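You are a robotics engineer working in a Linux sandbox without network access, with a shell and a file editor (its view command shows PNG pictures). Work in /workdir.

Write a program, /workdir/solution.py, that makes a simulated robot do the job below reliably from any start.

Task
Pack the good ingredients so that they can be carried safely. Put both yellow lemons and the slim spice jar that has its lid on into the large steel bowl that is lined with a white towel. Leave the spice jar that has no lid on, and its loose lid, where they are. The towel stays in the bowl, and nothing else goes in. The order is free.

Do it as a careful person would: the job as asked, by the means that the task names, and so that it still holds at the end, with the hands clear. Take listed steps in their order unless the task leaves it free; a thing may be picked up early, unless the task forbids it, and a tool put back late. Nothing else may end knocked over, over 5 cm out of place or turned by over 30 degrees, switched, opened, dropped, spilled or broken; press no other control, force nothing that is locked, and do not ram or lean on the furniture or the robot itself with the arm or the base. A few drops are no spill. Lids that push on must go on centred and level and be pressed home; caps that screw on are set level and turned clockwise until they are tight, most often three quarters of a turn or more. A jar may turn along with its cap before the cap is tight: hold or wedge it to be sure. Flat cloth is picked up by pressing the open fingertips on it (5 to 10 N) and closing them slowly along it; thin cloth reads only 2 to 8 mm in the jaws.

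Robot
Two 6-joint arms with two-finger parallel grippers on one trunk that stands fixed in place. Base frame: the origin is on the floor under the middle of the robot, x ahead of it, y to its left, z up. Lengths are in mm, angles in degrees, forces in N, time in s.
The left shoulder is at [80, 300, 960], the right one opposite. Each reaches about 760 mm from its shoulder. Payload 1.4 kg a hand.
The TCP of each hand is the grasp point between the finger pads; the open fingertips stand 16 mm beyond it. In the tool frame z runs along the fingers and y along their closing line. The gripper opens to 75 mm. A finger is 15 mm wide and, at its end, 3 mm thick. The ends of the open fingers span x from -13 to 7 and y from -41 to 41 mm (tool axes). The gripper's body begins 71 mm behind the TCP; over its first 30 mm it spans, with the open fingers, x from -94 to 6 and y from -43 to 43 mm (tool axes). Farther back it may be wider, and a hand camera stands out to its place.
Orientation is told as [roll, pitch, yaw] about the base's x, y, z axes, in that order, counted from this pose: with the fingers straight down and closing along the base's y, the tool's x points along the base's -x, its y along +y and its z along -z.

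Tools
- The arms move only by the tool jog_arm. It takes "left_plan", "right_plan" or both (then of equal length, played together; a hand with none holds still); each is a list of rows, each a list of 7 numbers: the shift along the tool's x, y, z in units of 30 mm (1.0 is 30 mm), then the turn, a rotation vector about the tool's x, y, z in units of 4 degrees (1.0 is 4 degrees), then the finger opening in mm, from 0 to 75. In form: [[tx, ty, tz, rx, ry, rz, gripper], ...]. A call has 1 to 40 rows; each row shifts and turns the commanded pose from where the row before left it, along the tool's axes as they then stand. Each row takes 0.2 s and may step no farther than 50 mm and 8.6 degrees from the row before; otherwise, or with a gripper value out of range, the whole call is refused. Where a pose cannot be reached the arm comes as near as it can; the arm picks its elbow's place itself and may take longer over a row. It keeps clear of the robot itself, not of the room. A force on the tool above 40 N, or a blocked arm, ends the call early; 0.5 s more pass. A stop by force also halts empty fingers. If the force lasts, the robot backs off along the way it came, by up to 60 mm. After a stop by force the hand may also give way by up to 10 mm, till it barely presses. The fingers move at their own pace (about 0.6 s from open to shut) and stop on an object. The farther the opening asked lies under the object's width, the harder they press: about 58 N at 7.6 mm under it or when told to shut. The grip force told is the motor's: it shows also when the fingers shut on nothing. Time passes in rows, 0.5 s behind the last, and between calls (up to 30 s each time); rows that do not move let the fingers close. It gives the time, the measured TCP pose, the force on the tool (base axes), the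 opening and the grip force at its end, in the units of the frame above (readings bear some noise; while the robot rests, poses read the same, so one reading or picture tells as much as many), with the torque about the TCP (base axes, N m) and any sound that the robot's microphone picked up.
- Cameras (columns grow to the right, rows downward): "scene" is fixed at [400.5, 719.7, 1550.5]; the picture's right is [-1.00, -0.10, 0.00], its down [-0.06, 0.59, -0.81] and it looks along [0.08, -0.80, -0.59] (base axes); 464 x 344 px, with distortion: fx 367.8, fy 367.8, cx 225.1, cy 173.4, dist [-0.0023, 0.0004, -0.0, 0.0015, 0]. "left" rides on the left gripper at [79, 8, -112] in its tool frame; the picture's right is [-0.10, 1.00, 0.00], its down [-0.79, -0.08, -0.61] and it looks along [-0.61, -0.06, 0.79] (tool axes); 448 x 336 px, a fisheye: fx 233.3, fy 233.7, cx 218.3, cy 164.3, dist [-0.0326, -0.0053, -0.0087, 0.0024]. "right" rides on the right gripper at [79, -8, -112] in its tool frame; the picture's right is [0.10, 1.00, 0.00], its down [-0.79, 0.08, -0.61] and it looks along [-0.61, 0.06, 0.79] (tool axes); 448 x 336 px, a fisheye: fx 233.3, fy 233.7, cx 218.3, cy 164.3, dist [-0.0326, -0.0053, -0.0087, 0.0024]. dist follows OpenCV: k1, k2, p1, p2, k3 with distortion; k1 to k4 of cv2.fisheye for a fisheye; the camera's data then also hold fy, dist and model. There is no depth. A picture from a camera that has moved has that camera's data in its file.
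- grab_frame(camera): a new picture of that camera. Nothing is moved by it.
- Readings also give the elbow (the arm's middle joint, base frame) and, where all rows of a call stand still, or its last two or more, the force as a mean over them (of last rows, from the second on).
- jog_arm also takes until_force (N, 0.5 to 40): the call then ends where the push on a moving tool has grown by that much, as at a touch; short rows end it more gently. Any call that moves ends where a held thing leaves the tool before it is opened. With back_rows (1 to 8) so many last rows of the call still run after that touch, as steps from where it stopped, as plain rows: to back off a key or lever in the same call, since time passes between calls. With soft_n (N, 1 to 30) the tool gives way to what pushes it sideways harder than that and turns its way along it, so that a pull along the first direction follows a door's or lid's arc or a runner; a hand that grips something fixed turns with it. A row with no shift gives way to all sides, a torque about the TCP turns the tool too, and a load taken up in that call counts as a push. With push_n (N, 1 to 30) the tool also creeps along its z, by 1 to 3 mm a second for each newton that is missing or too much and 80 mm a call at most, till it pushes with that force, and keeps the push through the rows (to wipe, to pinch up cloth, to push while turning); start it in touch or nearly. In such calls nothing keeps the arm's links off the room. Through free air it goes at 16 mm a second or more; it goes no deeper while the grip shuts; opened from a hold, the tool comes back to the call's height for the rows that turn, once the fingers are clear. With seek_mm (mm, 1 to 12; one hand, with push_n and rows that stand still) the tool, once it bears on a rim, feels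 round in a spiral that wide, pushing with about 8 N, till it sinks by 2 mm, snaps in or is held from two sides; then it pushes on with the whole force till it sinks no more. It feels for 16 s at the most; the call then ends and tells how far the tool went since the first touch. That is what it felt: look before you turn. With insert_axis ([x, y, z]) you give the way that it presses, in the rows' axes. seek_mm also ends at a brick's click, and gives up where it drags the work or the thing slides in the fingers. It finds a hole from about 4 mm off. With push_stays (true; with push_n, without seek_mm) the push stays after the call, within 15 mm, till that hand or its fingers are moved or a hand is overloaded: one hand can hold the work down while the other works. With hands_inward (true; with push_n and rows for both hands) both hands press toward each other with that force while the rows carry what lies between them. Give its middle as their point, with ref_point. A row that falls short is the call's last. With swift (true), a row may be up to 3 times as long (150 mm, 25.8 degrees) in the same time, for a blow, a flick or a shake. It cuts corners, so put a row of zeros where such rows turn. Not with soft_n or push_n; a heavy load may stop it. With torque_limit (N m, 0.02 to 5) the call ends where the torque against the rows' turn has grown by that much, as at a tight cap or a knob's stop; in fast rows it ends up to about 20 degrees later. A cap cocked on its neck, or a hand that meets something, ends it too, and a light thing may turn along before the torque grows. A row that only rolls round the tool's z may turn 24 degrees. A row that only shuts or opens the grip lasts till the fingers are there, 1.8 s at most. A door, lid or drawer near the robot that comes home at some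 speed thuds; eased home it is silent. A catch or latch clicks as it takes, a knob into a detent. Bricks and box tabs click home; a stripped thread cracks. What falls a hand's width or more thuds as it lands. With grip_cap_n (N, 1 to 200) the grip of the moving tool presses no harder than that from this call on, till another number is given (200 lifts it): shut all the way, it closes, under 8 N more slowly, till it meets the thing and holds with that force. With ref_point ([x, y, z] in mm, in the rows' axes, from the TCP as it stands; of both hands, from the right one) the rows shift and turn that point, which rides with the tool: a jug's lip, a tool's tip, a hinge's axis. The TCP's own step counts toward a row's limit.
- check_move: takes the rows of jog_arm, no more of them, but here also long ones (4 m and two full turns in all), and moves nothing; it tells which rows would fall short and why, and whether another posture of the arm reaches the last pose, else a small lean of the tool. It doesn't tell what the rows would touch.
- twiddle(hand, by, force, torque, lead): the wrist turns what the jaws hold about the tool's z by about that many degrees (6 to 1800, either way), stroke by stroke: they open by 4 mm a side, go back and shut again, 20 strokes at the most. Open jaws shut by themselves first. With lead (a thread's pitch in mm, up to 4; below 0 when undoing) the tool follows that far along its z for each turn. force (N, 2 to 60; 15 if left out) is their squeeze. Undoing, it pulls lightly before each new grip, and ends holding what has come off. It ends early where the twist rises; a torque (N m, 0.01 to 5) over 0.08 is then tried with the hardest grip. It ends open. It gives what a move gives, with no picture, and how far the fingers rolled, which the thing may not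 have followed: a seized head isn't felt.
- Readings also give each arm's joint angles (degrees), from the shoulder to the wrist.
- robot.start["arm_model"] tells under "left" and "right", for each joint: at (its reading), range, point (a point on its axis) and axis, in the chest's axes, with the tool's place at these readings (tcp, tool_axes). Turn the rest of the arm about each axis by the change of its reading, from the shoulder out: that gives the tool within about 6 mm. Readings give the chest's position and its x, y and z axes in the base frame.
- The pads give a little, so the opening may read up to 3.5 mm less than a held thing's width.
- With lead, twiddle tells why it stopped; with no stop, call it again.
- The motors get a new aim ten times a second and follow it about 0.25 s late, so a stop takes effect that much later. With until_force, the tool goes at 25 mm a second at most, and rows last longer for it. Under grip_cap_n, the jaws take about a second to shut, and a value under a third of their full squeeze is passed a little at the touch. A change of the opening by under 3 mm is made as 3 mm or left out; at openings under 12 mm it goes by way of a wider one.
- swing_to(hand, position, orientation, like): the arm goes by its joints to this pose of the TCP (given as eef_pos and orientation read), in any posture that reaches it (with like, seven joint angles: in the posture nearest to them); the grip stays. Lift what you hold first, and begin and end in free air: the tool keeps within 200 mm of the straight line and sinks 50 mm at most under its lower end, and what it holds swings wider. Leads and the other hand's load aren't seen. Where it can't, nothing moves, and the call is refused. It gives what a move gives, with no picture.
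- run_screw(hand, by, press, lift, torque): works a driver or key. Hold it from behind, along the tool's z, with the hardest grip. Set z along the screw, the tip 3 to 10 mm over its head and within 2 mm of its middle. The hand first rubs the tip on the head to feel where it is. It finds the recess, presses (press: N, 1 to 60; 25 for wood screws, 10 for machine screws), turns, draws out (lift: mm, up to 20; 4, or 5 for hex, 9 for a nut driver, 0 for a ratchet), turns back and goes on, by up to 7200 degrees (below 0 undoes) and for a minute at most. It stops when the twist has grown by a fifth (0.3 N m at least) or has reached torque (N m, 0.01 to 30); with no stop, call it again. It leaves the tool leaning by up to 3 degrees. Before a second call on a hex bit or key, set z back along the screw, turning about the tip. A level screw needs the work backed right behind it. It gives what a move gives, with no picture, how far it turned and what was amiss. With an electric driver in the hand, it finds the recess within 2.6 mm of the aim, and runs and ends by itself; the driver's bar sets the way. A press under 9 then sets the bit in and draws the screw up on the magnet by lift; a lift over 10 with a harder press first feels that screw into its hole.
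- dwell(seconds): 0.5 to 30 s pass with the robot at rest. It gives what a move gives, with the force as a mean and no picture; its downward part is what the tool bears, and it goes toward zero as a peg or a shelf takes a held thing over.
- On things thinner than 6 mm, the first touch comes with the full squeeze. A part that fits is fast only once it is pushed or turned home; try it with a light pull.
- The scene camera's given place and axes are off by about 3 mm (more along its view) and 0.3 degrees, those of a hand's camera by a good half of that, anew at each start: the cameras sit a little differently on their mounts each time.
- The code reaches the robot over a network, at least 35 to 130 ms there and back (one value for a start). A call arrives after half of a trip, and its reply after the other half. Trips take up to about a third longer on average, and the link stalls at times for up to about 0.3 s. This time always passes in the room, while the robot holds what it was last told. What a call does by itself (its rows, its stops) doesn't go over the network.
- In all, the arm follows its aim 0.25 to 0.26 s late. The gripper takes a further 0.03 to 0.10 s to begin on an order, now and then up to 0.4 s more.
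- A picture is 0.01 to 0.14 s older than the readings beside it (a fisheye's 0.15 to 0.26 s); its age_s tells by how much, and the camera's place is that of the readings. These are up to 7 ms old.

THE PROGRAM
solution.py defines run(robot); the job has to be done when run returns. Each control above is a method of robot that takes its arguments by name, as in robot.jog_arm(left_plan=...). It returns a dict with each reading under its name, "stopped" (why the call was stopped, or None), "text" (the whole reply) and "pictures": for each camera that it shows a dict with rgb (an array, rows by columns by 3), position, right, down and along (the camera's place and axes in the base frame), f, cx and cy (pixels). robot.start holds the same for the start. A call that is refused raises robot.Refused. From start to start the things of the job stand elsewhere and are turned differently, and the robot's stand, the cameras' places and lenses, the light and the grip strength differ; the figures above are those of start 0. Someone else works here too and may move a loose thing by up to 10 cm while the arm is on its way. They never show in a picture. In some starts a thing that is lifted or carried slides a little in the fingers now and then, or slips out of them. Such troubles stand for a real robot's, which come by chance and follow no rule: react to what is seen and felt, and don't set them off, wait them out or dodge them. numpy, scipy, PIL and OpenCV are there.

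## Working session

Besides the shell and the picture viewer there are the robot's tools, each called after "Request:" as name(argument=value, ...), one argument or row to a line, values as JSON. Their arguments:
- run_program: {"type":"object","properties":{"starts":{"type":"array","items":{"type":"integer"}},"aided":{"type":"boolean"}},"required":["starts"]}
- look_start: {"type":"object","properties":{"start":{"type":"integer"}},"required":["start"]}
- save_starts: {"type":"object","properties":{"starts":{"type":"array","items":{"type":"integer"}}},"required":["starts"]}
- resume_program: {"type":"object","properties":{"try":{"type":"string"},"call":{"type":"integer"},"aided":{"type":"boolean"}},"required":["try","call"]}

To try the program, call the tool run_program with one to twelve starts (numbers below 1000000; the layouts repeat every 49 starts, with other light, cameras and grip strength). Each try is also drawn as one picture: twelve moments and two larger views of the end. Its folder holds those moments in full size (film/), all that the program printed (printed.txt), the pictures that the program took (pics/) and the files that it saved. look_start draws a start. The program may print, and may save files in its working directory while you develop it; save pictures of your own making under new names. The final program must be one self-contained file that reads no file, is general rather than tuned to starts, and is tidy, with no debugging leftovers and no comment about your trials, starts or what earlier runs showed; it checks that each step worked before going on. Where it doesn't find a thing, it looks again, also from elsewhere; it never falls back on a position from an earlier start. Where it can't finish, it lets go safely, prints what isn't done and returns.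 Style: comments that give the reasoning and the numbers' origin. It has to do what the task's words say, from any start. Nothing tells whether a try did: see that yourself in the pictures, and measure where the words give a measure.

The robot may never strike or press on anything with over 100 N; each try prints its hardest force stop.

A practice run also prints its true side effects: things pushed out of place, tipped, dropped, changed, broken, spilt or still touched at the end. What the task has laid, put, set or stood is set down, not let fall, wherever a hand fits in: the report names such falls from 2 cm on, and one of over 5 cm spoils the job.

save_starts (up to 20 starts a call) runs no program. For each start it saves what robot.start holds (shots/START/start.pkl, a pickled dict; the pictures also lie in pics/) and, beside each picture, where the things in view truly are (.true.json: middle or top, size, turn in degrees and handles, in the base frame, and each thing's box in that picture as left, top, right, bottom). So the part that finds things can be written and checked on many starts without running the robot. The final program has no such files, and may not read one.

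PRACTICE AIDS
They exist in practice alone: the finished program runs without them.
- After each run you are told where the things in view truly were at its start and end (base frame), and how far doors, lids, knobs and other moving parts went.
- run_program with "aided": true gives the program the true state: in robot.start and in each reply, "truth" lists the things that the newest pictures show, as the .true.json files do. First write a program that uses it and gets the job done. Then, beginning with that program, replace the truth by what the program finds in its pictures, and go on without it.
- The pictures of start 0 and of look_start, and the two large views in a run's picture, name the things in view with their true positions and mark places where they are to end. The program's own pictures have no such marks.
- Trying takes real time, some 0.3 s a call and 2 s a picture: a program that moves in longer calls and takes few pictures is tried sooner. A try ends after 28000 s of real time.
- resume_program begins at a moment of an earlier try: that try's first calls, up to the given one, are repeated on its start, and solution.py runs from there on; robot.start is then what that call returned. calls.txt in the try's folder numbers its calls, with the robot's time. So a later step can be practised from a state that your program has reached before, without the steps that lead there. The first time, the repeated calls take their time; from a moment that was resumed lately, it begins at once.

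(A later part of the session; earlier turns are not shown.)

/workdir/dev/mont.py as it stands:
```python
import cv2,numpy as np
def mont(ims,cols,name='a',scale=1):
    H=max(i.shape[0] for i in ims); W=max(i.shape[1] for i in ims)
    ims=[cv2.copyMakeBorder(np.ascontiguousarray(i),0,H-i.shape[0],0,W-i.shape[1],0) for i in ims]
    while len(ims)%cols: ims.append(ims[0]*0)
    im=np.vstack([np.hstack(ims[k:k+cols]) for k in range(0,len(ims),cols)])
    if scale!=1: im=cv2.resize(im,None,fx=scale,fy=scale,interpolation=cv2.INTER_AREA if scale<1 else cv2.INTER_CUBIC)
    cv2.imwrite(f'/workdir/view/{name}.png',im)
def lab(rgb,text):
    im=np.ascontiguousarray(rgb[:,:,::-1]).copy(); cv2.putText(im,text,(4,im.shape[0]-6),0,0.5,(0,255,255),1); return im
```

```bash
cd /workdir; cat src/p3.py
```

```text
# ---------------------------------------------------------------- planning

GRIP_POINT = np.array([-5.0, 0.0, -2.0])  # the middle of the pads, in the tool frame
STAND_OFF = 90.0  # back along the fingers: the camera has the whole thing in view
WITHDRAW = 30.0  # back along the fingers after letting go: the tips are past the thing's middle
# Hand and load travel above this height: the rim, 20 that a loaded hand hangs lower than
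# it reads, 15 for the joints' play, and as much again to spare.
CARRY_Z = RIM_Z + 60

Grasp = namedtuple("Grasp", "pose cost")
Release = namedtuple("Release", "tcp axes leeway")  # leeway: how much lower it may feel its way


def orientations(side, point, headings, leans, rolls):
    """Tool axes for all combinations; headings count from the shoulder's bearing to a point."""
    angles = grid(bearing(side, point) + headings, leans, rolls)
    return tool_axes(*angles.T), angles


def clearance(middles, radii, bowl, things):
    """Least gap from each set of balls to the bowl's outside and to the things."""
    out, over = across(middles, bowl) - RIM_RADIUS, middles[..., 2] - bowl[2]
    gap = np.where((out > 0) & (over > 0), np.hypot(out, over), np.maximum(out, over))
    for thing in things:
        for *middle, radius in thing.balls():
            gap = np.minimum(gap, np.linalg.norm(middles - middle, axis=-1) - radius)
    return (gap - radii).min(-1)


def plan_grasp(side, thing, bowl, others, settled=None):
    """The best way for this arm to take a thing, or None. The hand keeps the axes `settled`
    unless others are clearly better. Costs are about 1 for a trifle and 50 for a real risk."""
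    standing = thing.axis[2] > 0.7
    if thing.kind == "lemon":
        # Closing fingers turn a lemon straight; at 50 degrees askew it still fits between them.
        most_skew, best_lean, ground, grips = 50, 20, -LEMON_RADIUS, [(0, 0), (5, 0), (5, 6)]
    elif standing:
        # Taken at this lean, the jar lies level when the hand is rolled over in the bowl.
        most_skew, best_lean, ground, grips = 3, 55, -JAR_HALF, [(5, 0), (16, 0)]
    else:
        most_skew, best_lean, ground, grips = 15, 20, -JAR_RADIUS, [(6, 0), (6, 4)]
    ground += thing.centre[2]

    axes, _ = orientations(side, thing.centre, np.arange(-90, 91, 6), np.arange(0, 71, 2.5),
                           np.arange(-180, 180, 5))
    cost = np.zeros(len(axes))
    if settled is not None:
        cost = np.r_[0, 4 + 0.02 * angle_between(axes, settled)**2]
        axes = np.concatenate([settled[None], axes])
    skew = np.degrees(np.arcsin(np.abs(axes[:, :, 1] @ thing.axis).clip(0, 1)))
    slope = np.degrees(np.arcsin(np.abs(axes[:, 2, 1]).clip(0, 1)))  # of the closing line
    lean = np.degrees(np.arccos(-axes[:, 2, 2].clip(-1, 1)))
    cost += 0.02 * skew**2 + 0.04 * slope**2 + (0.016 if standing else 0.004) * (lean - best_lean)**2
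    keep = (skew < most_skew) & (slope < 28)
    axes, cost = axes[keep], cost[keep]

    hand = hand_balls(OPEN)
    tips, palm = hand[:, 2] > -5, hand[:, 2] < -60
    best = None
    for higher, farther_out in grips:
        tcp = thing.centre + higher * UP - axes @ (GRIP_POINT + [0, 0, farther_out])
        ok = reachable(side, tcp, axes) & reachable(side, tcp - STAND_OFF * axes[:, :, 2], axes)
        if not ok.any():
            continue
        tcp, ways = tcp[ok], axes[ok]
        middles = carried(hand, tcp, ways)
        # A fingertip may come near the counter and the palm near the thing: both are aimed by eye.
        gaps = [(middles[..., 2] - hand[:, 3] - ground + 12 * tips).min(1),
                clearance(middles[:, palm], hand[palm, 3], bowl, [thing]) + 12]
        gaps += [clearance(middles - back * ways[:, None, :, 2], hand[:, 3], bowl, others)
                 for back in (0, STAND_OFF / 2, STAND_OFF)]
        gap = np.min(gaps, 0)
        joints, stretch = joints_for(side, tcp, ways)
        total = (cost[ok] + 0.06 * np.maximum(25 - gap, 0)**2 + 3 * np.maximum(8 - gap, 0)
                 + 0.02 * np.maximum(stretch - STRETCH + 20, 0)**2 + 0.0005 * joints[:, 5]**2
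                 + higher - grips[0][0] + farther_out)
        k = total.argmin()
        if best is None or total[k] < best.cost:
            best = Grasp(Pose(tcp[k], ways[k]), total[k])
            DBG_PLAN[:] = [round(float(v)) for v in (gap[k], skew[keep][ok][k], slope[keep][ok][k], lean[keep][ok][k], stretch[k], joints[k, 5], higher, farther_out, total[k])]  #DBG
    return best


def rest_height(points, radii, packed):
    """How low the middles of balls can sink from above at these places. All is taken from the
    rim's middle, and all that lies outside the bowl counts as high as the rim."""
    out = np.hypot(points[..., 0], points[..., 1])
    on_wall = -(WALL_DEPTH - radii) * np.sqrt(np.maximum(1 - (out / (WALL_RADIUS - radii))**2, 0))
    on_rim = np.sqrt(np.maximum(radii**2 - np.maximum(WALL_RADIUS - out, 0)**2, 0))
    height = np.maximum(on_wall + on_rim, BOWL_FLOOR - BOWL_HEIGHT + radii)
    for x, y, z, radius in packed:
        room = (radii + radius)**2 - (points[..., 0] - x)**2 - (points[..., 1] - y)**2
        height = np.where(room > 0, np.maximum(height, z + np.sqrt(np.abs(room))), height)
    return height


def plan_release(side, load, opening, bowl, packed, avoid):
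    """Where the hand can bring its load lowest in the bowl: a pose taken from the rim's
    middle, or None. Places in `avoid` have been tried."""
    # Only with the hand rolled sideways does its camera pass over the rim and see into the bowl.
    axes, angles = orientations(side, bowl, np.arange(-40, 41, 10), np.arange(15, 64, 3),
                                np.r_[-140:-59:10, 60:141:10])
    spots = np.vstack([radius * level(np.arange(0, 360, 360 / count))
                       for radius, count in ((0, 1), (18, 6), (36, 12), (50, 16), (64, 16))])
    way, spot = grid(np.arange(len(axes)), np.arange(len(spots))).T
    tcp = (spots[spot] - axes[way] @ load.centre) * [1, 1, 0]
    keep = reachable(side, bowl + tcp - 70 * UP, axes[way])
    way, spot, tcp = way[keep], spot[keep], tcp[keep]
    filled = np.vstack([np.zeros((0, 4))] + [thing.balls() for thing in packed])

    def stop(balls, margin):
        """The TCP's height when the first of these balls comes within `margin` of something.
        Packed things give way, so the margin is meant for the bowl alone."""
        offsets = carried(balls, np.zeros(3), axes).astype(np.float32)[way]
        points = offsets[..., :2] + tcp[:, None, :2].astype(np.float32)
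        near = filled - [0, 0, 0, 0.7 * margin]
        return (rest_height(points, np.float32(balls[:, 3] + margin), near) - offsets[..., 2]).max(1)

    hand = hand_balls(opening)
    hand = hand[hand[:, 2] > -160]
    withdrawn = hand[hand[:, 2] < -45] - [0, 0, WITHDRAW, 0]
    load_stop = stop(load.balls(), TOWEL)
    hand_stop, wary_stop = (stop(np.vstack([hand, withdrawn]), margin) for margin in (7, 17))
    tcp[:, 2] = np.maximum(load_stop, hand_stop)
    drop = np.maximum(hand_stop - load_stop, 0) + 0.5 * np.maximum(wary_stop - tcp[:, 2], 0)
    cost = tcp[:, 2] + (axes @ load.centre)[way, 2] + 1.2 * drop
    cost += 0.02 * (angles[way, 0] - bearing(side, bowl))**2 / 10
    if load.kind == "jar":
        cost += 30 * (axes @ load.axis)[way, 2]**2  # laid level, it has nowhere to topple
    for place in avoid:
        cost += 40 * (across(tcp, place) < 35)
    cost[~reachable(side, bowl + tcp, axes[way], spare=6)] = np.inf
    if not np.isfinite(cost).any():
        return None
    k = cost.argmin()
    DBG_PLAN[:] = [round(float(v)) for v in (*spots[spot[k], :2], *angles[way[k]], RIM_Z + tcp[k, 2], RIM_Z + load_stop[k], RIM_Z + hand_stop[k], RIM_Z + wary_stop[k], cost[k])]  #DBG
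    return Release(tcp[k], axes[way[k]], min(tcp[k, 2] - hand_stop[k] + 4, 22))


def plan_lookout(side, bowl, roll_sign):
    """A pose from which the hand's camera looks steeply into the bowl, past the fingertips."""
    camera = np.array([79.0, 0.0, -112.0])
    sight = np.array([-0.28, 0.0, 0.96])  # the middle of the picture's part above the fingers
    axes, _ = orientations(side, bowl, np.arange(-30, 31, 10), np.arange(15, 66, 2.5),
                           roll_sign * np.arange(40, 131, 10))
    tcp = bowl - 70 * UP - axes @ (camera + 330 * sight)
    ok = reachable(side, tcp, axes, spare=10) & (lowest(hand_balls(OPEN), tcp, axes) > CARRY_Z)
    k = np.where(ok, (axes @ sight)[:, 2], np.inf).argmin()
    return Pose(tcp[k], axes[k]) if ok[k] else None


def above(side, pose, balls, height):
    """The pose moved straight up until these balls clear a height. Where the arm can't do
    that, the hand leans or draws in as little as it takes."""
    lean, draw = grid(np.arange(-20.0, 41, 1), [0, 15, 30, 60]).T
    axes = turn(pitch_axis(side, pose), lean) @ pose.axes
    tcp = pose.tcp - draw[:, None] * level(bearing(side, pose.tcp))
    tcp += np.maximum(height - lowest(balls, tcp, axes), 0)[:, None] * UP
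    k = (np.abs(lean) + 0.6 * draw + 1000 * ~reachable(side, tcp, axes, spare=5)).argmin()
    return Pose(tcp[k], axes[k])


def swung(side, pose, way):
    """The pose after the shoulder alone has raised it by this much."""
    joints = joints_for(side, *pose)[0]
    joints[1] -= np.degrees(way / (across(pose.tcp, shoulder(side)) - SHOULDER_OUT))
    return chain(side, joints)


DBG_PLAN = []  #DBG
```

```bash
cd /workdir; cat src/p4.py; cat src/dbg.py
```

```text
# ---------------------------------------------------------------- moving

class Setback(Exception):
    """A step did not work; the job goes on with a fresh look."""


class Arm:
    """One arm. `load` is what it holds, as a Thing in the tool frame."""

    def __init__(self, robot, side):
        self.robot, self.side = robot, side
        self.grip, self.load = OPEN, None
        self.read(robot.start)

    def read(self, reply):
        turned = Rotation.from_euler("xyz", reply[self.side + "_orientation"], degrees=True)
        self.pose = Pose(np.array(reply[self.side + "_eef_pos"]), turned.as_matrix() @ FINGERS_DOWN)
        self.opening = reply[self.side + "_opening"]

    def balls(self):
        hand = hand_balls(OPEN)
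        return hand if self.load is None else np.vstack([hand, self.load.balls()])

    def play(self, rows, **options):
        for first in range(0, len(rows), 40):
            plan = [[*map(float, row), float(self.grip)] for row in rows[first:first + 40]]
            reply = self.robot.jog_arm(**{self.side + "_plan": plan}, **options)
            self.read(reply)
            if reply["stopped"]:
                raise Setback(f"the {self.side} arm was stopped: {reply['stopped']}")

    def move(self, poses, step=30.0):
        """Goes through the poses with all joints moving evenly, `step` mm a row at most."""
        rows, last = [], self.pose
        for pose in poses:
            start, end = (joints_for(self.side, *p)[0] for p in (last, pose))
            count = 1 + int(max(np.linalg.norm(pose.tcp - last.tcp) / step,
                                np.abs(end - start).max() / 6))
            for share in np.arange(1, count + 1) / count:
                goal = chain(self.side, start + share * (end - start))
                shift = last.axes.T @ (goal.tcp - last.tcp)
                twist = Rotation.from_matrix(last.axes.T @ goal.axes).as_rotvec(degrees=True)
                parts = 1 + int(max(np.linalg.norm(shift) / 45, np.linalg.norm(twist) / 8))
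                for k in range(parts):
                    done = Rotation.from_rotvec(twist * k / parts, degrees=True).as_matrix()
                    rows.append([*(done.T @ shift / parts / 30), *(twist / parts / 4)])
                last = goal
        self.play(rows)

    def reach(self, poses, tolerance, step=30.0):
        """Like move, then makes up for what the joints' friction has swallowed."""
        self.move(poses, step)
        for _ in range(4):
            if (np.linalg.norm(poses[-1].tcp - self.pose.tcp) < tolerance
                    and angle_between(poses[-1].axes, self.pose.axes) < 1 + tolerance / 3):
                break
            self.move(poses[-1:], min(step, 10))
        note("reach", self.side, _, poses[-1].tcp, self.pose.tcp - poses[-1].tcp, angle_between(poses[-1].axes, self.pose.axes))  #DBG

    def fingers(self, opening, **options):
        self.grip = opening
        self.play([[0] * 6] * 2, **options)

    def way_up(self, pose):
        """Poses from this one up to carrying height."""
        heights = np.linspace(lowest(self.balls(), *pose), CARRY_Z, 5)[1:]
        return [above(self.side, pose, self.balls(), height) for height in heights]

    def rise(self):
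        if lowest(self.balls(), *self.pose) < CARRY_Z - 12:
            self.reach(self.way_up(self.pose), 12, step=20)
        if lowest(self.balls(), *self.pose) < CARRY_Z - 25:
            raise Setback(f"the {self.side} hand did not come up")

    def travel(self, pose, tolerance):
        """Up, across above everything on the counter, and down to the pose."""
        self.rise()
        down = self.way_up(pose)[::-1]
        start, end = (joints_for(self.side, *p)[0] for p in (self.pose, down[0]))
        count = 1 + int(np.abs(end - start).max() / 20)
        over = [above(self.side, chain(self.side, start + k / count * (end - start)),
                      self.balls(), CARRY_Z) for k in range(1, count)]
        if lowest(self.balls(), *pose) > CARRY_Z - 12:
            self.reach(over + [pose], tolerance)
        else:
            self.reach(over + down[:1], 15)
            self.reach(down[1:] + [pose], tolerance, step=20)

    def lower(self, z):
        """Sinks until something bears the hand or the TCP is down at z. The force reading is
        too rough for a light bowl, but the soft arm falls behind its command at a touch:
        8 mm lost are about 4 N. With one joint moving, free steps lose 2 mm at most."""
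        self.move([swung(self.side, self.pose, -40)], step=15)  # takes up the shoulder's play
        lost = []
        while self.pose.tcp[2] > z + 2 and sum(lost[-2:]) < 7 and sum(lost[-3:]) < 9:
            goal = swung(self.side, self.pose, -7)
            self.move([goal])
            lost.append(self.pose.tcp[2] - goal.tcp[2])
        note("lower", self.side, self.pose.tcp, z, np.array(lost))  #DBG


# ---------------------------------------------------------------- the job

GRIP_FORCE = 25.0  # holds many times a lemon's weight and leaves no mark
HELD_WIDTH = {"lemon": (47, 72), "jar": (35, 48)}  # what the opening reads on each; pads give 3.5
# Stand-offs at which the camera aims anew. Nearer than 50 the hand shades the jar's lid.
LOOKS = {"lemon": (STAND_OFF, 50, 22), "jar": (STAND_OFF, 50)}
# Where a hand looks over the counter from: x, y outward, z, heading outward, lean. The first
# is also where it waits, out of the other's way; the rest see behind fingers and bowl.
VIEWPOINTS = [(330, 320, 1125, -5, 30), (450, 250, 1150, -10, 36), (400, 400, 1130, 25, 30),
              (330, 260, 1085, -15, 21)]
ROUNDS = 14  # three things, with room for second tries and for searching


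def viewpoint(side, number):
    x, y, z, heading, lean = VIEWPOINTS[number]
    return Pose(np.array([x, SIGN[side] * y, z], float), tool_axes(SIGN[side] * heading, lean, 0))


class Job:
    def __init__(self, robot):
        self.robot = robot
        self.arms = {side: Arm(robot, side) for side in SIGN}
        self.wood = {}  # each camera's colour of the counter, from its first wide view
        self.bowl = None
        self.things = []  # on the counter
        self.packed = []  # let go of or seen in the bowl, taken from the rim's middle
        self.confirmed = Counter()  # how many of each kind have been seen in the bowl
        self.failures = []  # places where a pick went wrong

    def look(self, camera):
        # A fisheye's picture is a quarter second old, and the arm has only just come to rest.
        time.sleep(0.2)
        picture = self.robot.grab_frame(camera=camera)["pictures"][camera]
        view = View(picture, camera != "scene", self.wood.get(camera))
        self.wood[camera] = view.wood
        return view

    def go_home(self):
        for side, arm in self.arms.items():
            if np.linalg.norm(arm.pose.tcp - viewpoint(side, 0).tcp) > 20:
                arm.rise()
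                arm.grip = OPEN
                arm.travel(viewpoint(side, 0), 15)

    def survey(self, number):
        """Finds the bowl and what is on the counter, with the hands at this viewpoint."""
        views = [self.look("scene")]
        for side, arm in self.arms.items():
            if number:
                arm.travel(viewpoint(side, number), 15)
            views.append(self.look(side))
        self.go_home()
        middle = np.array([*WORK_AREA.mean(0), RIM_Z])
        fits = (fit_rim(view, view.position, middle, 280) for view in views)
        fit = next(filter(None, fits), None)  # the fixed camera is the truest, so it comes first
        if fit is None and self.bowl is None:
            raise Setback("the bowl is not in sight")
        self.bowl = fit.bowl if fit else self.bowl
        self.things = find_on_counter(views, self.bowl)
        note("survey", number, self.bowl, fit and fit.support, *[(t.kind, t.centre, t.axis, round(t.doubt)) for t in self.things])  #DBG

    def choose(self):
        """The arm, thing and grasp to go on with, or None."""
        options = []
        for thing in self.things:
            if self.confirmed[thing.kind] >= WANTED[thing.kind]:
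                continue
            # The jar goes first: it is in the way where it stands, and it packs best underneath.
            bias = 40 * sum(across(thing.centre, place) < 40 for place in self.failures)
            bias -= 30 * (thing.kind == "jar")
            others = [other for other in self.things if other is not thing]
            for side, arm in self.arms.items():
                if SIGN[side] * thing.centre[1] > -60:  # farther over, the other hand waits
                    grasp = plan_grasp(side, thing, self.bowl, others)
                    if grasp:
                        options.append((grasp.cost + bias, arm, thing, grasp))
        return min(options, key=lambda option: option[0])[1:] if options else None

    def sight(self, arm, thing):
        """The thing as this hand's camera sees it now, and all else on the counter."""
        seen = find_on_counter([self.look(arm.side)], self.bowl)
        note("sight", arm.side, *[(t.kind, t.centre, t.axis, round(t.doubt)) for t in seen])  #DBG
        same = [t for t in seen if t.kind == thing.kind and across(t.centre, thing.centre) < 160]
        if not same:
            raise Setback(f"the {thing.kind} is no longer where it was seen")
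        now = min(same, key=lambda t: across(t.centre, thing.centre))
        others = [t for t in self.things if t is not thing]
        return now, others + [t for t in seen if t is not now
                              and all(across(t.centre, old.centre) > 45 for old in others)]

    def approach(self, arm, thing, grasp):
        """Brings the open fingers round the thing; returns it as last seen."""
        def backed(distance):
            return Pose(grasp.pose.tcp - distance * grasp.pose.axes[:, 2], grasp.pose.axes)

        stand_offs = LOOKS[thing.kind] + (0,)
        arm.travel(backed(STAND_OFF), 6)
        stage, last, corrections = 0, thing, 0
        for _ in range(14):
            now, others = self.sight(arm, thing if stage == 0 else last)
            others = [t for t in others if t is not thing]
            # Up to 35 mm are the hand's own error; more means that the thing has been moved.
            moved = (np.linalg.norm(now.centre - last.centre) > (35 if last is thing else 22)
                     or (now.kind == "jar" and now.axis @ last.axis < 0.85))
            if now.kind == "lemon" and not moved:
                now.add_heading(0.6 * last.heading_misfit)
            last, settled = now, grasp.pose.axes
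            grasp = plan_grasp(arm.side, now, self.bowl, others, None if moved else settled)
            note("grasp", stage, moved, DBG_PLAN, now.axis)  #DBG
            if grasp is None:
                raise Setback(f"the {thing.kind} is out of the {arm.side} arm's reach")
            if moved or angle_between(grasp.pose.axes, settled) > (35 if stage == 0 else 12):
                arm.travel(backed(STAND_OFF), 6)
                stage = 0
                continue
            # The open fingers have 9 mm to spare on each side of a lemon.
            aside = abs((arm.pose.tcp - grasp.pose.tcp) @ grasp.pose.axes[:, 1])
            if aside > (18 if stage == 0 else 5) and corrections < 3:
                corrections += 1
            else:
                stage += 1
            arm.reach([backed(stand_offs[stage])], 3, step=10)
            if stand_offs[stage] == 0:
                return now
        raise Setback(f"the hand did not get round the {thing.kind}")

    def pick(self, arm, thing, grasp):
        self.failures.append(thing.centre)
        thing = self.approach(arm, thing, grasp)
        arm.fingers(0, grip_cap_n=GRIP_FORCE)
        note("closed", arm.opening)  #DBG
        arm.load = thing.moved(-arm.pose.axes.T @ arm.pose.tcp, arm.pose.axes.T)
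        arm.load.centre[1] = 0  # the fingers have centred it
        arm.source = arm.pose
        self.check_hold(arm)
        arm.rise()
        self.check_hold(arm)
        self.failures.pop()

    def check_hold(self, arm):
        least, most = HELD_WIDTH[arm.load.kind]
        if not least < arm.opening < most:
            raise Setback(f"the {arm.load.kind} is not in the {arm.side} hand")

    def aim(self, arm, release):
        """Hovers over the release pose as this hand's camera sees the bowl. Returns that pose
        as the arm will read it, or None where it has to be planned anew."""
        goal = Pose(self.bowl + release.tcp, release.axes)
        for attempt in range(4):
            hover = goal
            while lowest(arm.balls(), *hover) < CARRY_Z:
                hover = swung(arm.side, hover, 5)
            arm.travel(hover, 4)
            self.check_hold(arm)
            fit = fit_rim(self.look(arm.side), arm.pose.tcp, self.bowl, 130)
            note("aim", fit and (fit.bowl, Rotation.from_matrix(fit.tilt).as_rotvec(degrees=True), fit.rise, fit.support))  #DBG
            if fit is None:
                return None
            self.bowl, before = fit.bowl, goal
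            goal = Pose(fit.bowl + release.tcp - fit.rise * UP, fit.tilt.T @ release.axes)
            if not reachable(arm.side, *goal, spare=-4):
                return None
            if attempt and across(goal.tcp, before.tcp) < 5:
                return goal
        return None

    def place(self, arm):
        """Sets the load down in the bowl and draws the hand out."""
        tried = []
        for attempt in range(5):
            opening = min(OPEN, arm.opening + 18)
            release = plan_release(arm.side, arm.load, opening, self.bowl, self.packed, tried)
            note("release", DBG_PLAN)  #DBG
            if release is None:
                break
            tried.append(release.tcp)
            goal = self.aim(arm, release)
            if goal is None:
                continue
            arm.lower(goal.tcp[2] - release.leeway)
            # Stopped well short, the hand is on the rim or the load on top of something.
            short = arm.pose.tcp[2] - goal.tcp[2]
            if short < 30 + 5 * attempt:
                self.packed.append(arm.load.moved(release.tcp, release.axes))
                self.let_go(arm, opening)
                return True
            arm.rise()
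        return False

    def let_go(self, arm, opening):
        """Opens and slides the fingers out backward, so that the lower one lifts nothing."""
        arm.load = None
        snap(arm.side, "down")  #DBG
        arm.fingers(opening)
        snap(arm.side, "open")  #DBG
        tcp, axes = arm.pose
        # On the turn from down to up, the shoulder's friction swallows the first 15 mm.
        arm.move([Pose(tcp + 15 * UP - WITHDRAW * axes[:, 2], axes)], step=8)
        note("withdrawn", arm.pose.tcp - tcp)  #DBG
        arm.rise()

    def put_back(self, arm):
        """Sets the load down where it came from."""
        arm.travel(Pose(arm.source.tcp + 50 * UP, arm.source.axes), 6)
        arm.lower(arm.source.tcp[2] - 5)
        self.let_go(arm, OPEN)

    def inspect(self, arm, roll_sign):
        """Looks into the bowl and notes what lies where."""
        pose = plan_lookout(arm.side, self.bowl, roll_sign)
        if pose is None:
            return
        arm.grip = OPEN
        arm.travel(pose, 15)
        view = self.look(arm.side)
        fit = fit_rim(view, arm.pose.tcp, self.bowl, 130)
        lemons, lids = find_in_bowl(fit.view, fit.bowl) if fit else find_in_bowl(view, self.bowl)
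        self.confirmed |= Counter(lemon=min(len(lemons), 2), jar=min(len(lids), 1))
        hidden = [t for t in self.packed if t.kind == "lemon"]
        for lemon in lemons[:len(hidden)]:
            hidden.remove(min(hidden, key=lambda t: across(t.centre, lemon.centre)))
        jars = [t for t in self.packed if t.kind == "jar"][-1:]
        if lids:
            # A jar keeps the heading that it was laid down with; one that fell in points outward.
            axis = unit((jars[0].axis if jars else lids[0]) * [1, 1, 0])
            jars = [Thing("jar", lids[0] - LID_PLACE * axis - 5 * UP, axis)]
        self.packed = lemons + hidden + jars
        note("inspect", fit and (fit.bowl, fit.support), len(lemons), len(lids), *[(t.kind, t.centre + [0, 0, 1000], t.axis) for t in self.packed])  #DBG

    def recover(self):
        """After a setback: frees a hand that has lost its load, and brings both up."""
        for arm in self.arms.values():
            if arm.load is not None:
                self.robot_rest(arm)
                least, most = HELD_WIDTH[arm.load.kind]
                if not least < arm.opening < most:
                    arm.load = None
                    arm.fingers(min(OPEN, most + 10))  # shut, it might pinch the towel
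            arm.rise()

    def robot_rest(self, arm):
        arm.read(self.robot.dwell(seconds=1.5))

    def missing(self):
        return WANTED - self.confirmed

    def work(self):
        searches = 0
        for _ in range(ROUNDS):
            try:
                self.recover()
                arm = next((arm for arm in self.arms.values() if arm.load is not None), None)
                if arm is None:
                    self.go_home()
                    self.survey(searches)
                    if not self.missing():
                        return
                    choice = self.choose()
                    if choice is None:
                        # What isn't on the counter may be in the bowl, or show from elsewhere.
                        side = ("left", "right")[searches % 2]
                        self.inspect(self.arms[side], (-1) ** (searches // 2))
                        searches += 1
                        if searches == len(VIEWPOINTS):
                            return
                        continue
                    searches, arm = 0, choice[0]
                    self.pick(*choice)
                if self.place(arm):
                    roll = joints_for(arm.side, *arm.pose)[0][5]
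                    self.inspect(arm, -SIGN[arm.side] * np.sign(roll))
                else:
                    self.put_back(arm)
            except (Setback, self.robot.Refused) as trouble:
                print(f"Setback: {trouble}")

    def finish(self):
        """Leaves the hands empty and clear, and says how the job stands."""
        try:
            self.recover()
            for arm in self.arms.values():
                if arm.load is not None:
                    self.put_back(arm)
            self.go_home()
        except (Setback, self.robot.Refused) as trouble:
            print(f"The hands may not be clear: {trouble}")
        missing = ", ".join(f"{count} {kind}" for kind, count in self.missing().items())
        print(f"Not done. Not seen in the bowl: {missing}." if missing
              else "Done: both lemons and the closed jar were seen in the bowl.")


def run(robot):
    job = Job(robot)
    job.work()
    job.finish()


# ---- development only
import pickle, sys, traceback
np.set_printoptions(precision=1, suppress=True, linewidth=250)
_LOG, _NOTES, _R = [], [], []
def _fmt(a):
    if isinstance(a, (tuple, list)): return '(' + ' '.join(_fmt(x) for x in a) + ')'
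    if isinstance(a, (float, np.floating)): return f'{a:.2f}' if abs(a) < 2 else f'{a:.1f}'
    return str(a)
def note(*a): _NOTES.append(f'{_R[0].clock:6.1f} #{_R[0].n} ' + ' '.join(_fmt(x) for x in a))
def snap(cam, tag):
    if _R[0].aided: _R[0].grab_frame(camera=cam, tag=tag)
class _Spy:
    def __init__(s, robot):
        s.robot, s.start, s.Refused, s.clock, s.n = robot, robot.start, robot.Refused, 0, 0
        s.last = robot.start; s.aided = 'truth' in robot.start
    def __getattr__(s, name):
        def call(**kw):
            tag = kw.pop('tag', None); s.n += 1
            try: r = getattr(s.robot, name)(**kw)
            except s.Refused as e: note('REFUSED', name, e); raise
            s.clock = r.get('clock', s.clock)
            if name == 'grab_frame':
                f = sys._getframe(2); cam = kw['camera']
                _LOG.append(dict(n=s.n, tag=tag or f.f_code.co_name, cam=cam, pic=r['pictures'][cam], truth=r.get('truth'), read={k: v for k, v in s.last.items() if k not in ('pictures', 'truth', 'text', 'arm_model')}))
                if r.get('truth'): note('  T', cam, tag or '', *[f"{t['name'][:4]}{[round(v) for v in t['centre']]}".replace(' ', '') for t in r['truth'] if 'centre' in t])
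            else:
                s.last = r
                if r.get('stopped'): note('STOP', r['stopped'], '|', r['text'][-300:].replace('\n', ' / '))
                elif any(w in r['text'] for w in ('sound', 'thud', 'short', 'reach')): note('TEXT', [l for l in r['text'].split('\n') if any(w in l for w in ('sound', 'thud', 'short', 'reach'))])
            return r
        return call
_run = run
def run(robot):
    spy = _Spy(robot); _R[:] = [spy]
    try: _run(spy)
    except Exception: traceback.print_exc(file=sys.stdout)
    finally:
        print(f'calls {spy.n} clock {spy.clock:.0f} pics {len(_LOG)}')
        open('notes.txt', 'w').write('\n'.join(_NOTES) + '\n'); pickle.dump(_LOG, open('log.pkl', 'wb'))
```

```bash
cd /workdir; grep -h ' lower ' runs/007_*/notes.txt runs/006_*/notes.txt | cut -c1-260 | head -30; cat runs/007_start8/printed.txt; ls runs/007_start8; cat dev/v6.py
```

```text
  60.5 #42 lower left [609.7 -45.1 956.7] 942.4 [-6.  -0.3  2.2 -3.   2.9  0.9  1.9  0.4  4.2 -2.6 -5.9  2.9  0.8 -2.1  4.3  3.1]
 121.4 #93 lower right [548.3  23.2 946.9] 946.8 [ 3.7 -3.2  2.8 -2.   3.8 -2.4  0.2  0.1 -1.2  0.7  0.9  0.7  2.5 -4.4  0.7  0.1  2.8  0.   1.2  3.7  2.9]
 187.6 #150 lower left [544.3 -83.8 972.2] 972.8 [-1.   4.3 -1.3 -1.5 -0.9 -1.2  4.8 -0.9 -0.3  2.8 -4.1  1.1  2.7 -3.5  2.5  3.9]
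  51.4 #39 lower left [546.1  -8.9 982.7] 917.8 [-4.3  4.   1.3 -0.2 -2.2  1.9  0.7  2.1 -5.5  6.1 -5.9  0.3  5.   4.6]
  72.7 #53 lower left [ 520.5  -34.2 1043.3] 929.4 [-2.   0.5 -0.4  1.6  2.1  5.9]
  92.1 #75 lower left [500.6 -20.5 978.4] 927.0 [ 4.4 -1.2  3.  -0.9  0.7 -2.8 -3.2  4.4 -0.5 -0.4  0.1  1.6  3.7  2.   3.3]
 195.7 #145 lower right [535.   71.6 948.8] 946.3 [ 0.5  0.3  0.1  0.3 -2.2  1.6  1.7 -3.6  2.6  0.2 -4.2  2.2  3.8 -0.8 -2.2  1.5  3.6 -0.3  2.4  5.9]
 260.2 #199 lower left [585.9 -31.2 952. ] 953.4 [ 1.  -1.   3.2 -0.7 -1.1  1.3 -1.7  2.9 -1.6  1.   3.3 -3.2  1.6 -4.2  4.5 -2.1 -0.2  6.   2.2]
Done: both lemons and the closed jar were seen in the bowl.
calls 210 clock 277 pics 43
calls.txt
film
film.png
log.pkl
notes.txt
pics
printed.txt
solution.py
import pickle,sys,glob
from mont import *
for f in ('p1','p2'): exec(open(f'/workdir/src/{f}.py').read())
def load(run): return pickle.load(open(glob.glob(f'/workdir/runs/{run}')[0]+'/log.pkl','rb'))
def woods(L):
    W={}
    for e in L:
        if e['cam'] not in W: W[e['cam']]=View(e['pic'],e['cam']!='scene').wood
    return W
if __name__=='__main__':
    ims=[]; mode=sys.argv[1]
    for a in sys.argv[2:]:
        if '_start' in a: L=load(a); W=woods(L); run=a; continue
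        for e in L:
            if str(e.get('n'))==a or e['tag']==a:
                ims.append(lab(e['pic']['rgb'],f"{run[-7:]} {e.get('n')} {e['tag']}"))
                if mode!='rgb':
                    v=View(e['pic'],e['cam']!='scene',W[e['cam']]); m=np.dstack([v.woodness*160]*3).astype(np.uint8); m[v.yellow]=(255,255,0); m[v.green]=(0,255,0); ims.append(lab(m,''))
    mont(ims[:20],4)grep: runs/006_*/notes.txt: No such file or directory
```

```bash
cd /workdir; cut -c1-235 runs/007_start8/notes.txt | grep -v '  T ' | head -90
```

```text
   3.0 #1 reach left 0 [ 292.3  378.6 1079.5] [-0.4 -0.4 -4.4] 1.25
   6.0 #2 reach right 0 [ 300.  -244.3 1078.4] [ 1.  -0.7 -3.4] 0.66
   7.2 #3 reach left 0 [ 330.  320. 1125.] [-0.5  0.8 -0.9] 0.55
   8.7 #4 reach right 0 [ 330. -320. 1125.] [-3.4  0.   0.7] 0.67
   8.7 #7 survey 0 [ 530.8   -2.2 1000. ] 0.80 (jar [403.3 262.3 912.9] [0. 0. 1.] 69) (lemon [547.6 335.6 903.8] [-0.5  0.9  0. ] 16) (lemon [ 573.4 -243.7  905.4] [-1.   0.1  0. ] 18) (loose lid [ 651.9 -279.4  882.9] [0. 0. 1.] 21)
  15.6 #8 reach left 0 [ 328.8  270.5 1081.6] [ 1.5 -0.4  6.1] 1.00
  17.9 #9 reach left 0 [328.8 270.5 964.3] [ 0.7 -1.5  2.1] 0.71
  17.9 #10 sight left (jar [387.6 271.4 930.3] [0. 0. 1.] 50) (lemon [553.2 336.5 906.1] [-0.4  0.9  0. ] 49) (loose lid [690.1 573.8 893.7] [0. 0. 1.] 70) (lemon [ 628.6 -343.8  912.9] [-0.2  1.   0. ] 74)
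  17.9 #10 grasp 0 False (28 0 0 55 198 -1 5 0 0) [0. 0. 1.]
  20.4 #12 reach left 1 [345.6 276.  958.8] [-0.2  0.1 -1.6] 0.36
  20.4 #13 sight left (jar [387.  273.9 930.8] [0. 0. 1.] 53) (lemon [549.7 339.4 906.3] [-0.3  1.   0. ] 44) (loose lid [704.1 584.2 892.1] [0. 0. 1.] 71) (lemon [ 664.4 -406.6  907.7] [-0.2  1.   0. ] 81)
  20.4 #13 grasp 1 False (28 0 0 55 198 -1 5 0 0) [0. 0. 1.]
  22.7 #14 reach left 0 [385.8 274.  930.5] [-1.4  1.2  0.8] 0.29
  25.5 #15 closed 41.9
  28.5 #16 reach left 0 [ 386.7  274.3 1117.6] [-2.5  0.6 -7.1] 1.40
  28.5 #16 release (18 0 -33 21 100 931 931 912 922 -63)
  36.2 #20 reach left 3 [ 533.4    7.4 1100.5] [-0.1 -0.3 -1.7] 0.28
  36.2 #21 aim ([ 528.7   -3.4 1000. ] [0.7 0.9 0. ] -8.0 0.52)
  38.2 #23 reach left 1 [ 531.3    6.1 1098.5] [-0.1  0.5  2. ] 0.37
  38.2 #24 aim ([ 528.4   -4.7 1000. ] [0.2 0.7 0. ] -8.6 0.53)
  51.4 #39 lower left [546.1  -8.9 982.7] 917.8 [-4.3  4.   1.3 -0.2 -2.2  1.9  0.7  2.1 -5.5  6.1 -5.9  0.3  5.   4.6]
  54.8 #41 reach left 1 [ 546.1   -8.9 1098.9] [-0.8  0.7 -1.8] 0.14
  54.8 #41 release (0 -36 -63 33 -130 943 943 915 943 -55)
  64.9 #43 reach left 1 [ 512.7  -30.7 1100.4] [ 0.3 -0.2  1.6] 0.43
  64.9 #44 aim ([ 525.2    0.2 1000. ] [2.  1.3 0. ] -8.1 0.59)
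  66.1 #45 reach left 0 [ 508.2  -25.5 1103.3] [-0.5  0.6 -3. ] 0.57
  66.1 #46 aim ([ 525.5   -0.2 1000. ] [2.  1.2 0. ] -8.6 0.54)
  72.7 #53 lower left [ 520.5  -34.2 1043.3] 929.4 [-2.   0.5 -0.4  1.6  2.1  5.9]
  74.3 #54 reach left 0 [ 520.5  -34.2 1098. ] [ 1.5  0.2 -9.5] 1.23
  74.3 #54 release (-31 -18 -63 15 -130 943 943 911 941 -52)
  77.1 #56 reach left 1 [ 478.9   -7.7 1096.3] [-1.6  1.   1.8] 0.35
  77.1 #57 aim ([ 525.1   -2.8 1000. ] [1.8 1.1 0. ] -6.0 0.63)
  78.3 #58 reach left 0 [ 478.1  -10.1 1097.2] [-0.3  1.3 -2.1] 0.65
  78.3 #59 aim ([ 525.6   -3.4 1000. ] [1.5 0.8 0. ] -6.4 0.58)
  92.1 #75 lower left [500.6 -20.5 978.4] 927.0 [ 4.4 -1.2  3.  -0.9  0.7 -2.8 -3.2  4.4 -0.5 -0.4  0.1  1.6  3.7  2.   3.3]
  95.4 #79 withdrawn [-6.6  6.3 41.4]
  97.5 #80 reach left 0 [ 492.6  -17.1 1095.7] [  1.4  -2.  -10.8] 1.65
  98.7 #81 reach left 0 [ 465.2   60.  1115.6] [2.4 0.1 0.7] 1.04
  98.7 #82 inspect ([ 515.2   -5.4 1000. ] 0.59) 0 1 (jar [-20.9 -17.3 922. ] [0.3 1.  0. ])
 104.6 #83 reach left 0 [ 330.  320. 1125.] [-4.9 -1.6  4. ] 0.99
 104.6 #86 survey 0 [ 519.2   -4.6 1000. ] 0.73 (lemon [547.8 336.4 903.7] [-0.5  0.9  0. ] 16) (lemon [ 573.4 -243.6  905.5] [-1.   0.1  0. ] 17) (loose lid [ 651.9 -279.7  883. ] [0. 0. 1.] 21) (open jar [863.2 288.9 944.6] [0. 0. 1.
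 111.7 #87 reach right 0 [ 538.8 -240.2 1077.4] [ 0.1 -2.7  9.6] 1.44
 113.9 #88 reach right 0 [ 538.8 -240.2  986.5] [ 1.5  0.9 -2.7] 0.52
 113.9 #89 sight right (lemon [ 548.6 -250.7  938.2] [-0.9  0.5  0. ] 54)
 113.9 #89 grasp 0 True (21 0 0 23 478 36 0 0 2) [-0.9  0.5  0. ]
 118.0 #90 reach right 0 [ 540.3 -239.3 1077.4] [ 1.5  0.7 -7.1] 1.11
 119.9 #91 reach right 0 [ 515.5 -231.4 1079.9] [ 0.7 -0.1  2.7] 0.76
 121.3 #92 reach right 0 [ 515.5 -231.4 1017.6] [-1.7 -0.8  4.5] 0.82
 121.3 #93 sight right (lemon [ 546.3 -236.9  945. ] [-0.9  0.4  0. ] 58)
 121.3 #93 grasp 0 False (21 5 0 23 480 36 0 0 6) [-0.9  0.4  0. ]
 126.4 #96 reach right 2 [ 526.2 -225.9  987.4] [-0.3  0.4 -2.9] 0.49
 126.4 #97 sight right (lemon [ 555.2 -238.9  928.9] [-1.   0.3  0. ] 49)
 126.4 #97 grasp 1 False (21 5 0 23 481 35 0 0 2) [-0.9  0.4  0. ]
 130.7 #99 reach right 1 [ 544.4 -233.   945.4] [-0.9 -0.5 -2.2] 0.11
 130.7 #100 sight right (lemon [ 567.  -242.6  911.9] [-1.   0.2  0. ] 42)
 130.7 #100 grasp 2 False (21 5 0 23 484 35 0 0 2) [-0.9  0.4  0. ]
 135.9 #103 reach right 2 [ 563.6 -240.7  908.2] [ 2.3  0.2 -0.6] 0.20
 138.1 #104 closed 55.6
 142.2 #106 reach right 1 [ 564.3 -240.9 1081.9] [-2.   0.2 -0.9] 0.49
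 142.2 #106 release (46 19 33 33 70 940 940 935 940 -54)
 148.1 #109 reach right 2 [ 547.9   12.  1104. ] [-0.1  0.6  0. ] 0.27
 148.1 #110 aim ([ 514.2    5.4 1000. ] [-1.4  0.3  0. ] -7.9 0.31)
 149.3 #111 reach right 0 [ 543.3   21.9 1101.9] [ 1.8 -1.4 -3.2] 0.33
 149.3 #112 aim None
 149.3 #112 release (59 -24 44 24 -100 943 943 939 947 -49)
 160.2 #114 reach right 1 [ 564.7  -30.  1102.7] [-0.8  0.4 -1.8] 0.55
 160.2 #115 aim None
 160.2 #115 release (0 64 24 30 100 955 955 948 953 -40)
 173.0 #117 reach right 0 [ 500.8   65.3 1104.5] [-1.6 -1.1 -1.4] 0.88
 173.0 #118 aim ([ 528.    -4.6 1000. ] [-0.4 -1.9  0. ] 1.42 0.34)
 177.8 #123 reach right 3 [ 514.7   56.3 1103. ] [ 1.2  0.3 -4.9] 0.69
 177.8 #124 aim ([ 526.5   -9.3 1000. ] [-1.9 -1.3  0. ] -1.91 0.38)
 195.7 #145 lower right [535.   71.6 948.8] 946.3 [ 0.5  0.3  0.1  0.3 -2.2  1.6  1.7 -3.6  2.6  0.2 -4.2  2.2  3.8 -0.8 -2.2  1.5  3.6 -0.3  2.4  5.9]
 199.2 #149 withdrawn [-12.1  -7.   19.5]
 201.4 #150 reach right 0 [ 523.6   64.2 1098.8] [ 1.  -2.1  5.4] 0.44
 203.2 #151 reach right 0 [ 461.   -54.3 1119.3] [ 1.7  4.7 -1.3] 0.78
 203.2 #152 inspect ([ 517.5  -10.5 1000. ] 0.61) 1 1 (lemon [  2.4  66.4 975.4] [-0.1  1.   0. ]) (jar [-21.4 -20.8 922. ] [0.3 1.  0. ])
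 208.4 #153 reach right 0 [ 330. -320. 1125.] [-5.5 -2.4  0.9] 0.71
 208.4 #156 survey 0 [ 532.8   -3.  1000. ] 0.63 (lemon [547.7 336.2 903.7] [-0.5  0.9  0. ] 16) (loose lid [ 651.8 -279.4  882.9] [0. 0. 1.] 21)
 213.6 #157 reach left 0 [ 524.3  370.7 1085. ] [-1.6  1.7  5.1] 0.93
 215.8 #158 reach left 0 [524.3 370.7 981.3] [ 2.5 -0.3  1.9] 0.79
 215.8 #159 sight left (lemon [548.8 338.7 906. ] [-0.5  0.9  0. ] 28)
 215.8 #159 grasp 0 False (21 5 0 28 471 -62 0 0 8) [-0.5  0.9  0. ]
 220.0 #162 reach left 2 [533.7 360.6 946.2] [-0.3 -1.  -0.1] 0.16
 220.0 #163 sight left (lemon [549.7 335.8 905.2] [-0.5  0.9  0. ] 26)
 220.0 #163 grasp 1 False (21 5 0 28 471 -61 0 0 4) [-0.5  0.9  0. ]
 223.2 #165 reach left 1 [542.  347.1 920.7] [-1.3 -1.7 -1.3] 0.67
 223.2 #166 sight left (lemon [548.9 336.9 904.3] [-0.6  0.8  0. ] 26)
 223.2 #166 grasp 2 False (21 5 0 28 470 -61 0 0 4) [-0.5  0.9  0. ]
 227.0 #169 reach left 2 [547.  339.8 900.3] [ 0.  -0.4 -2.4] 0.54
```

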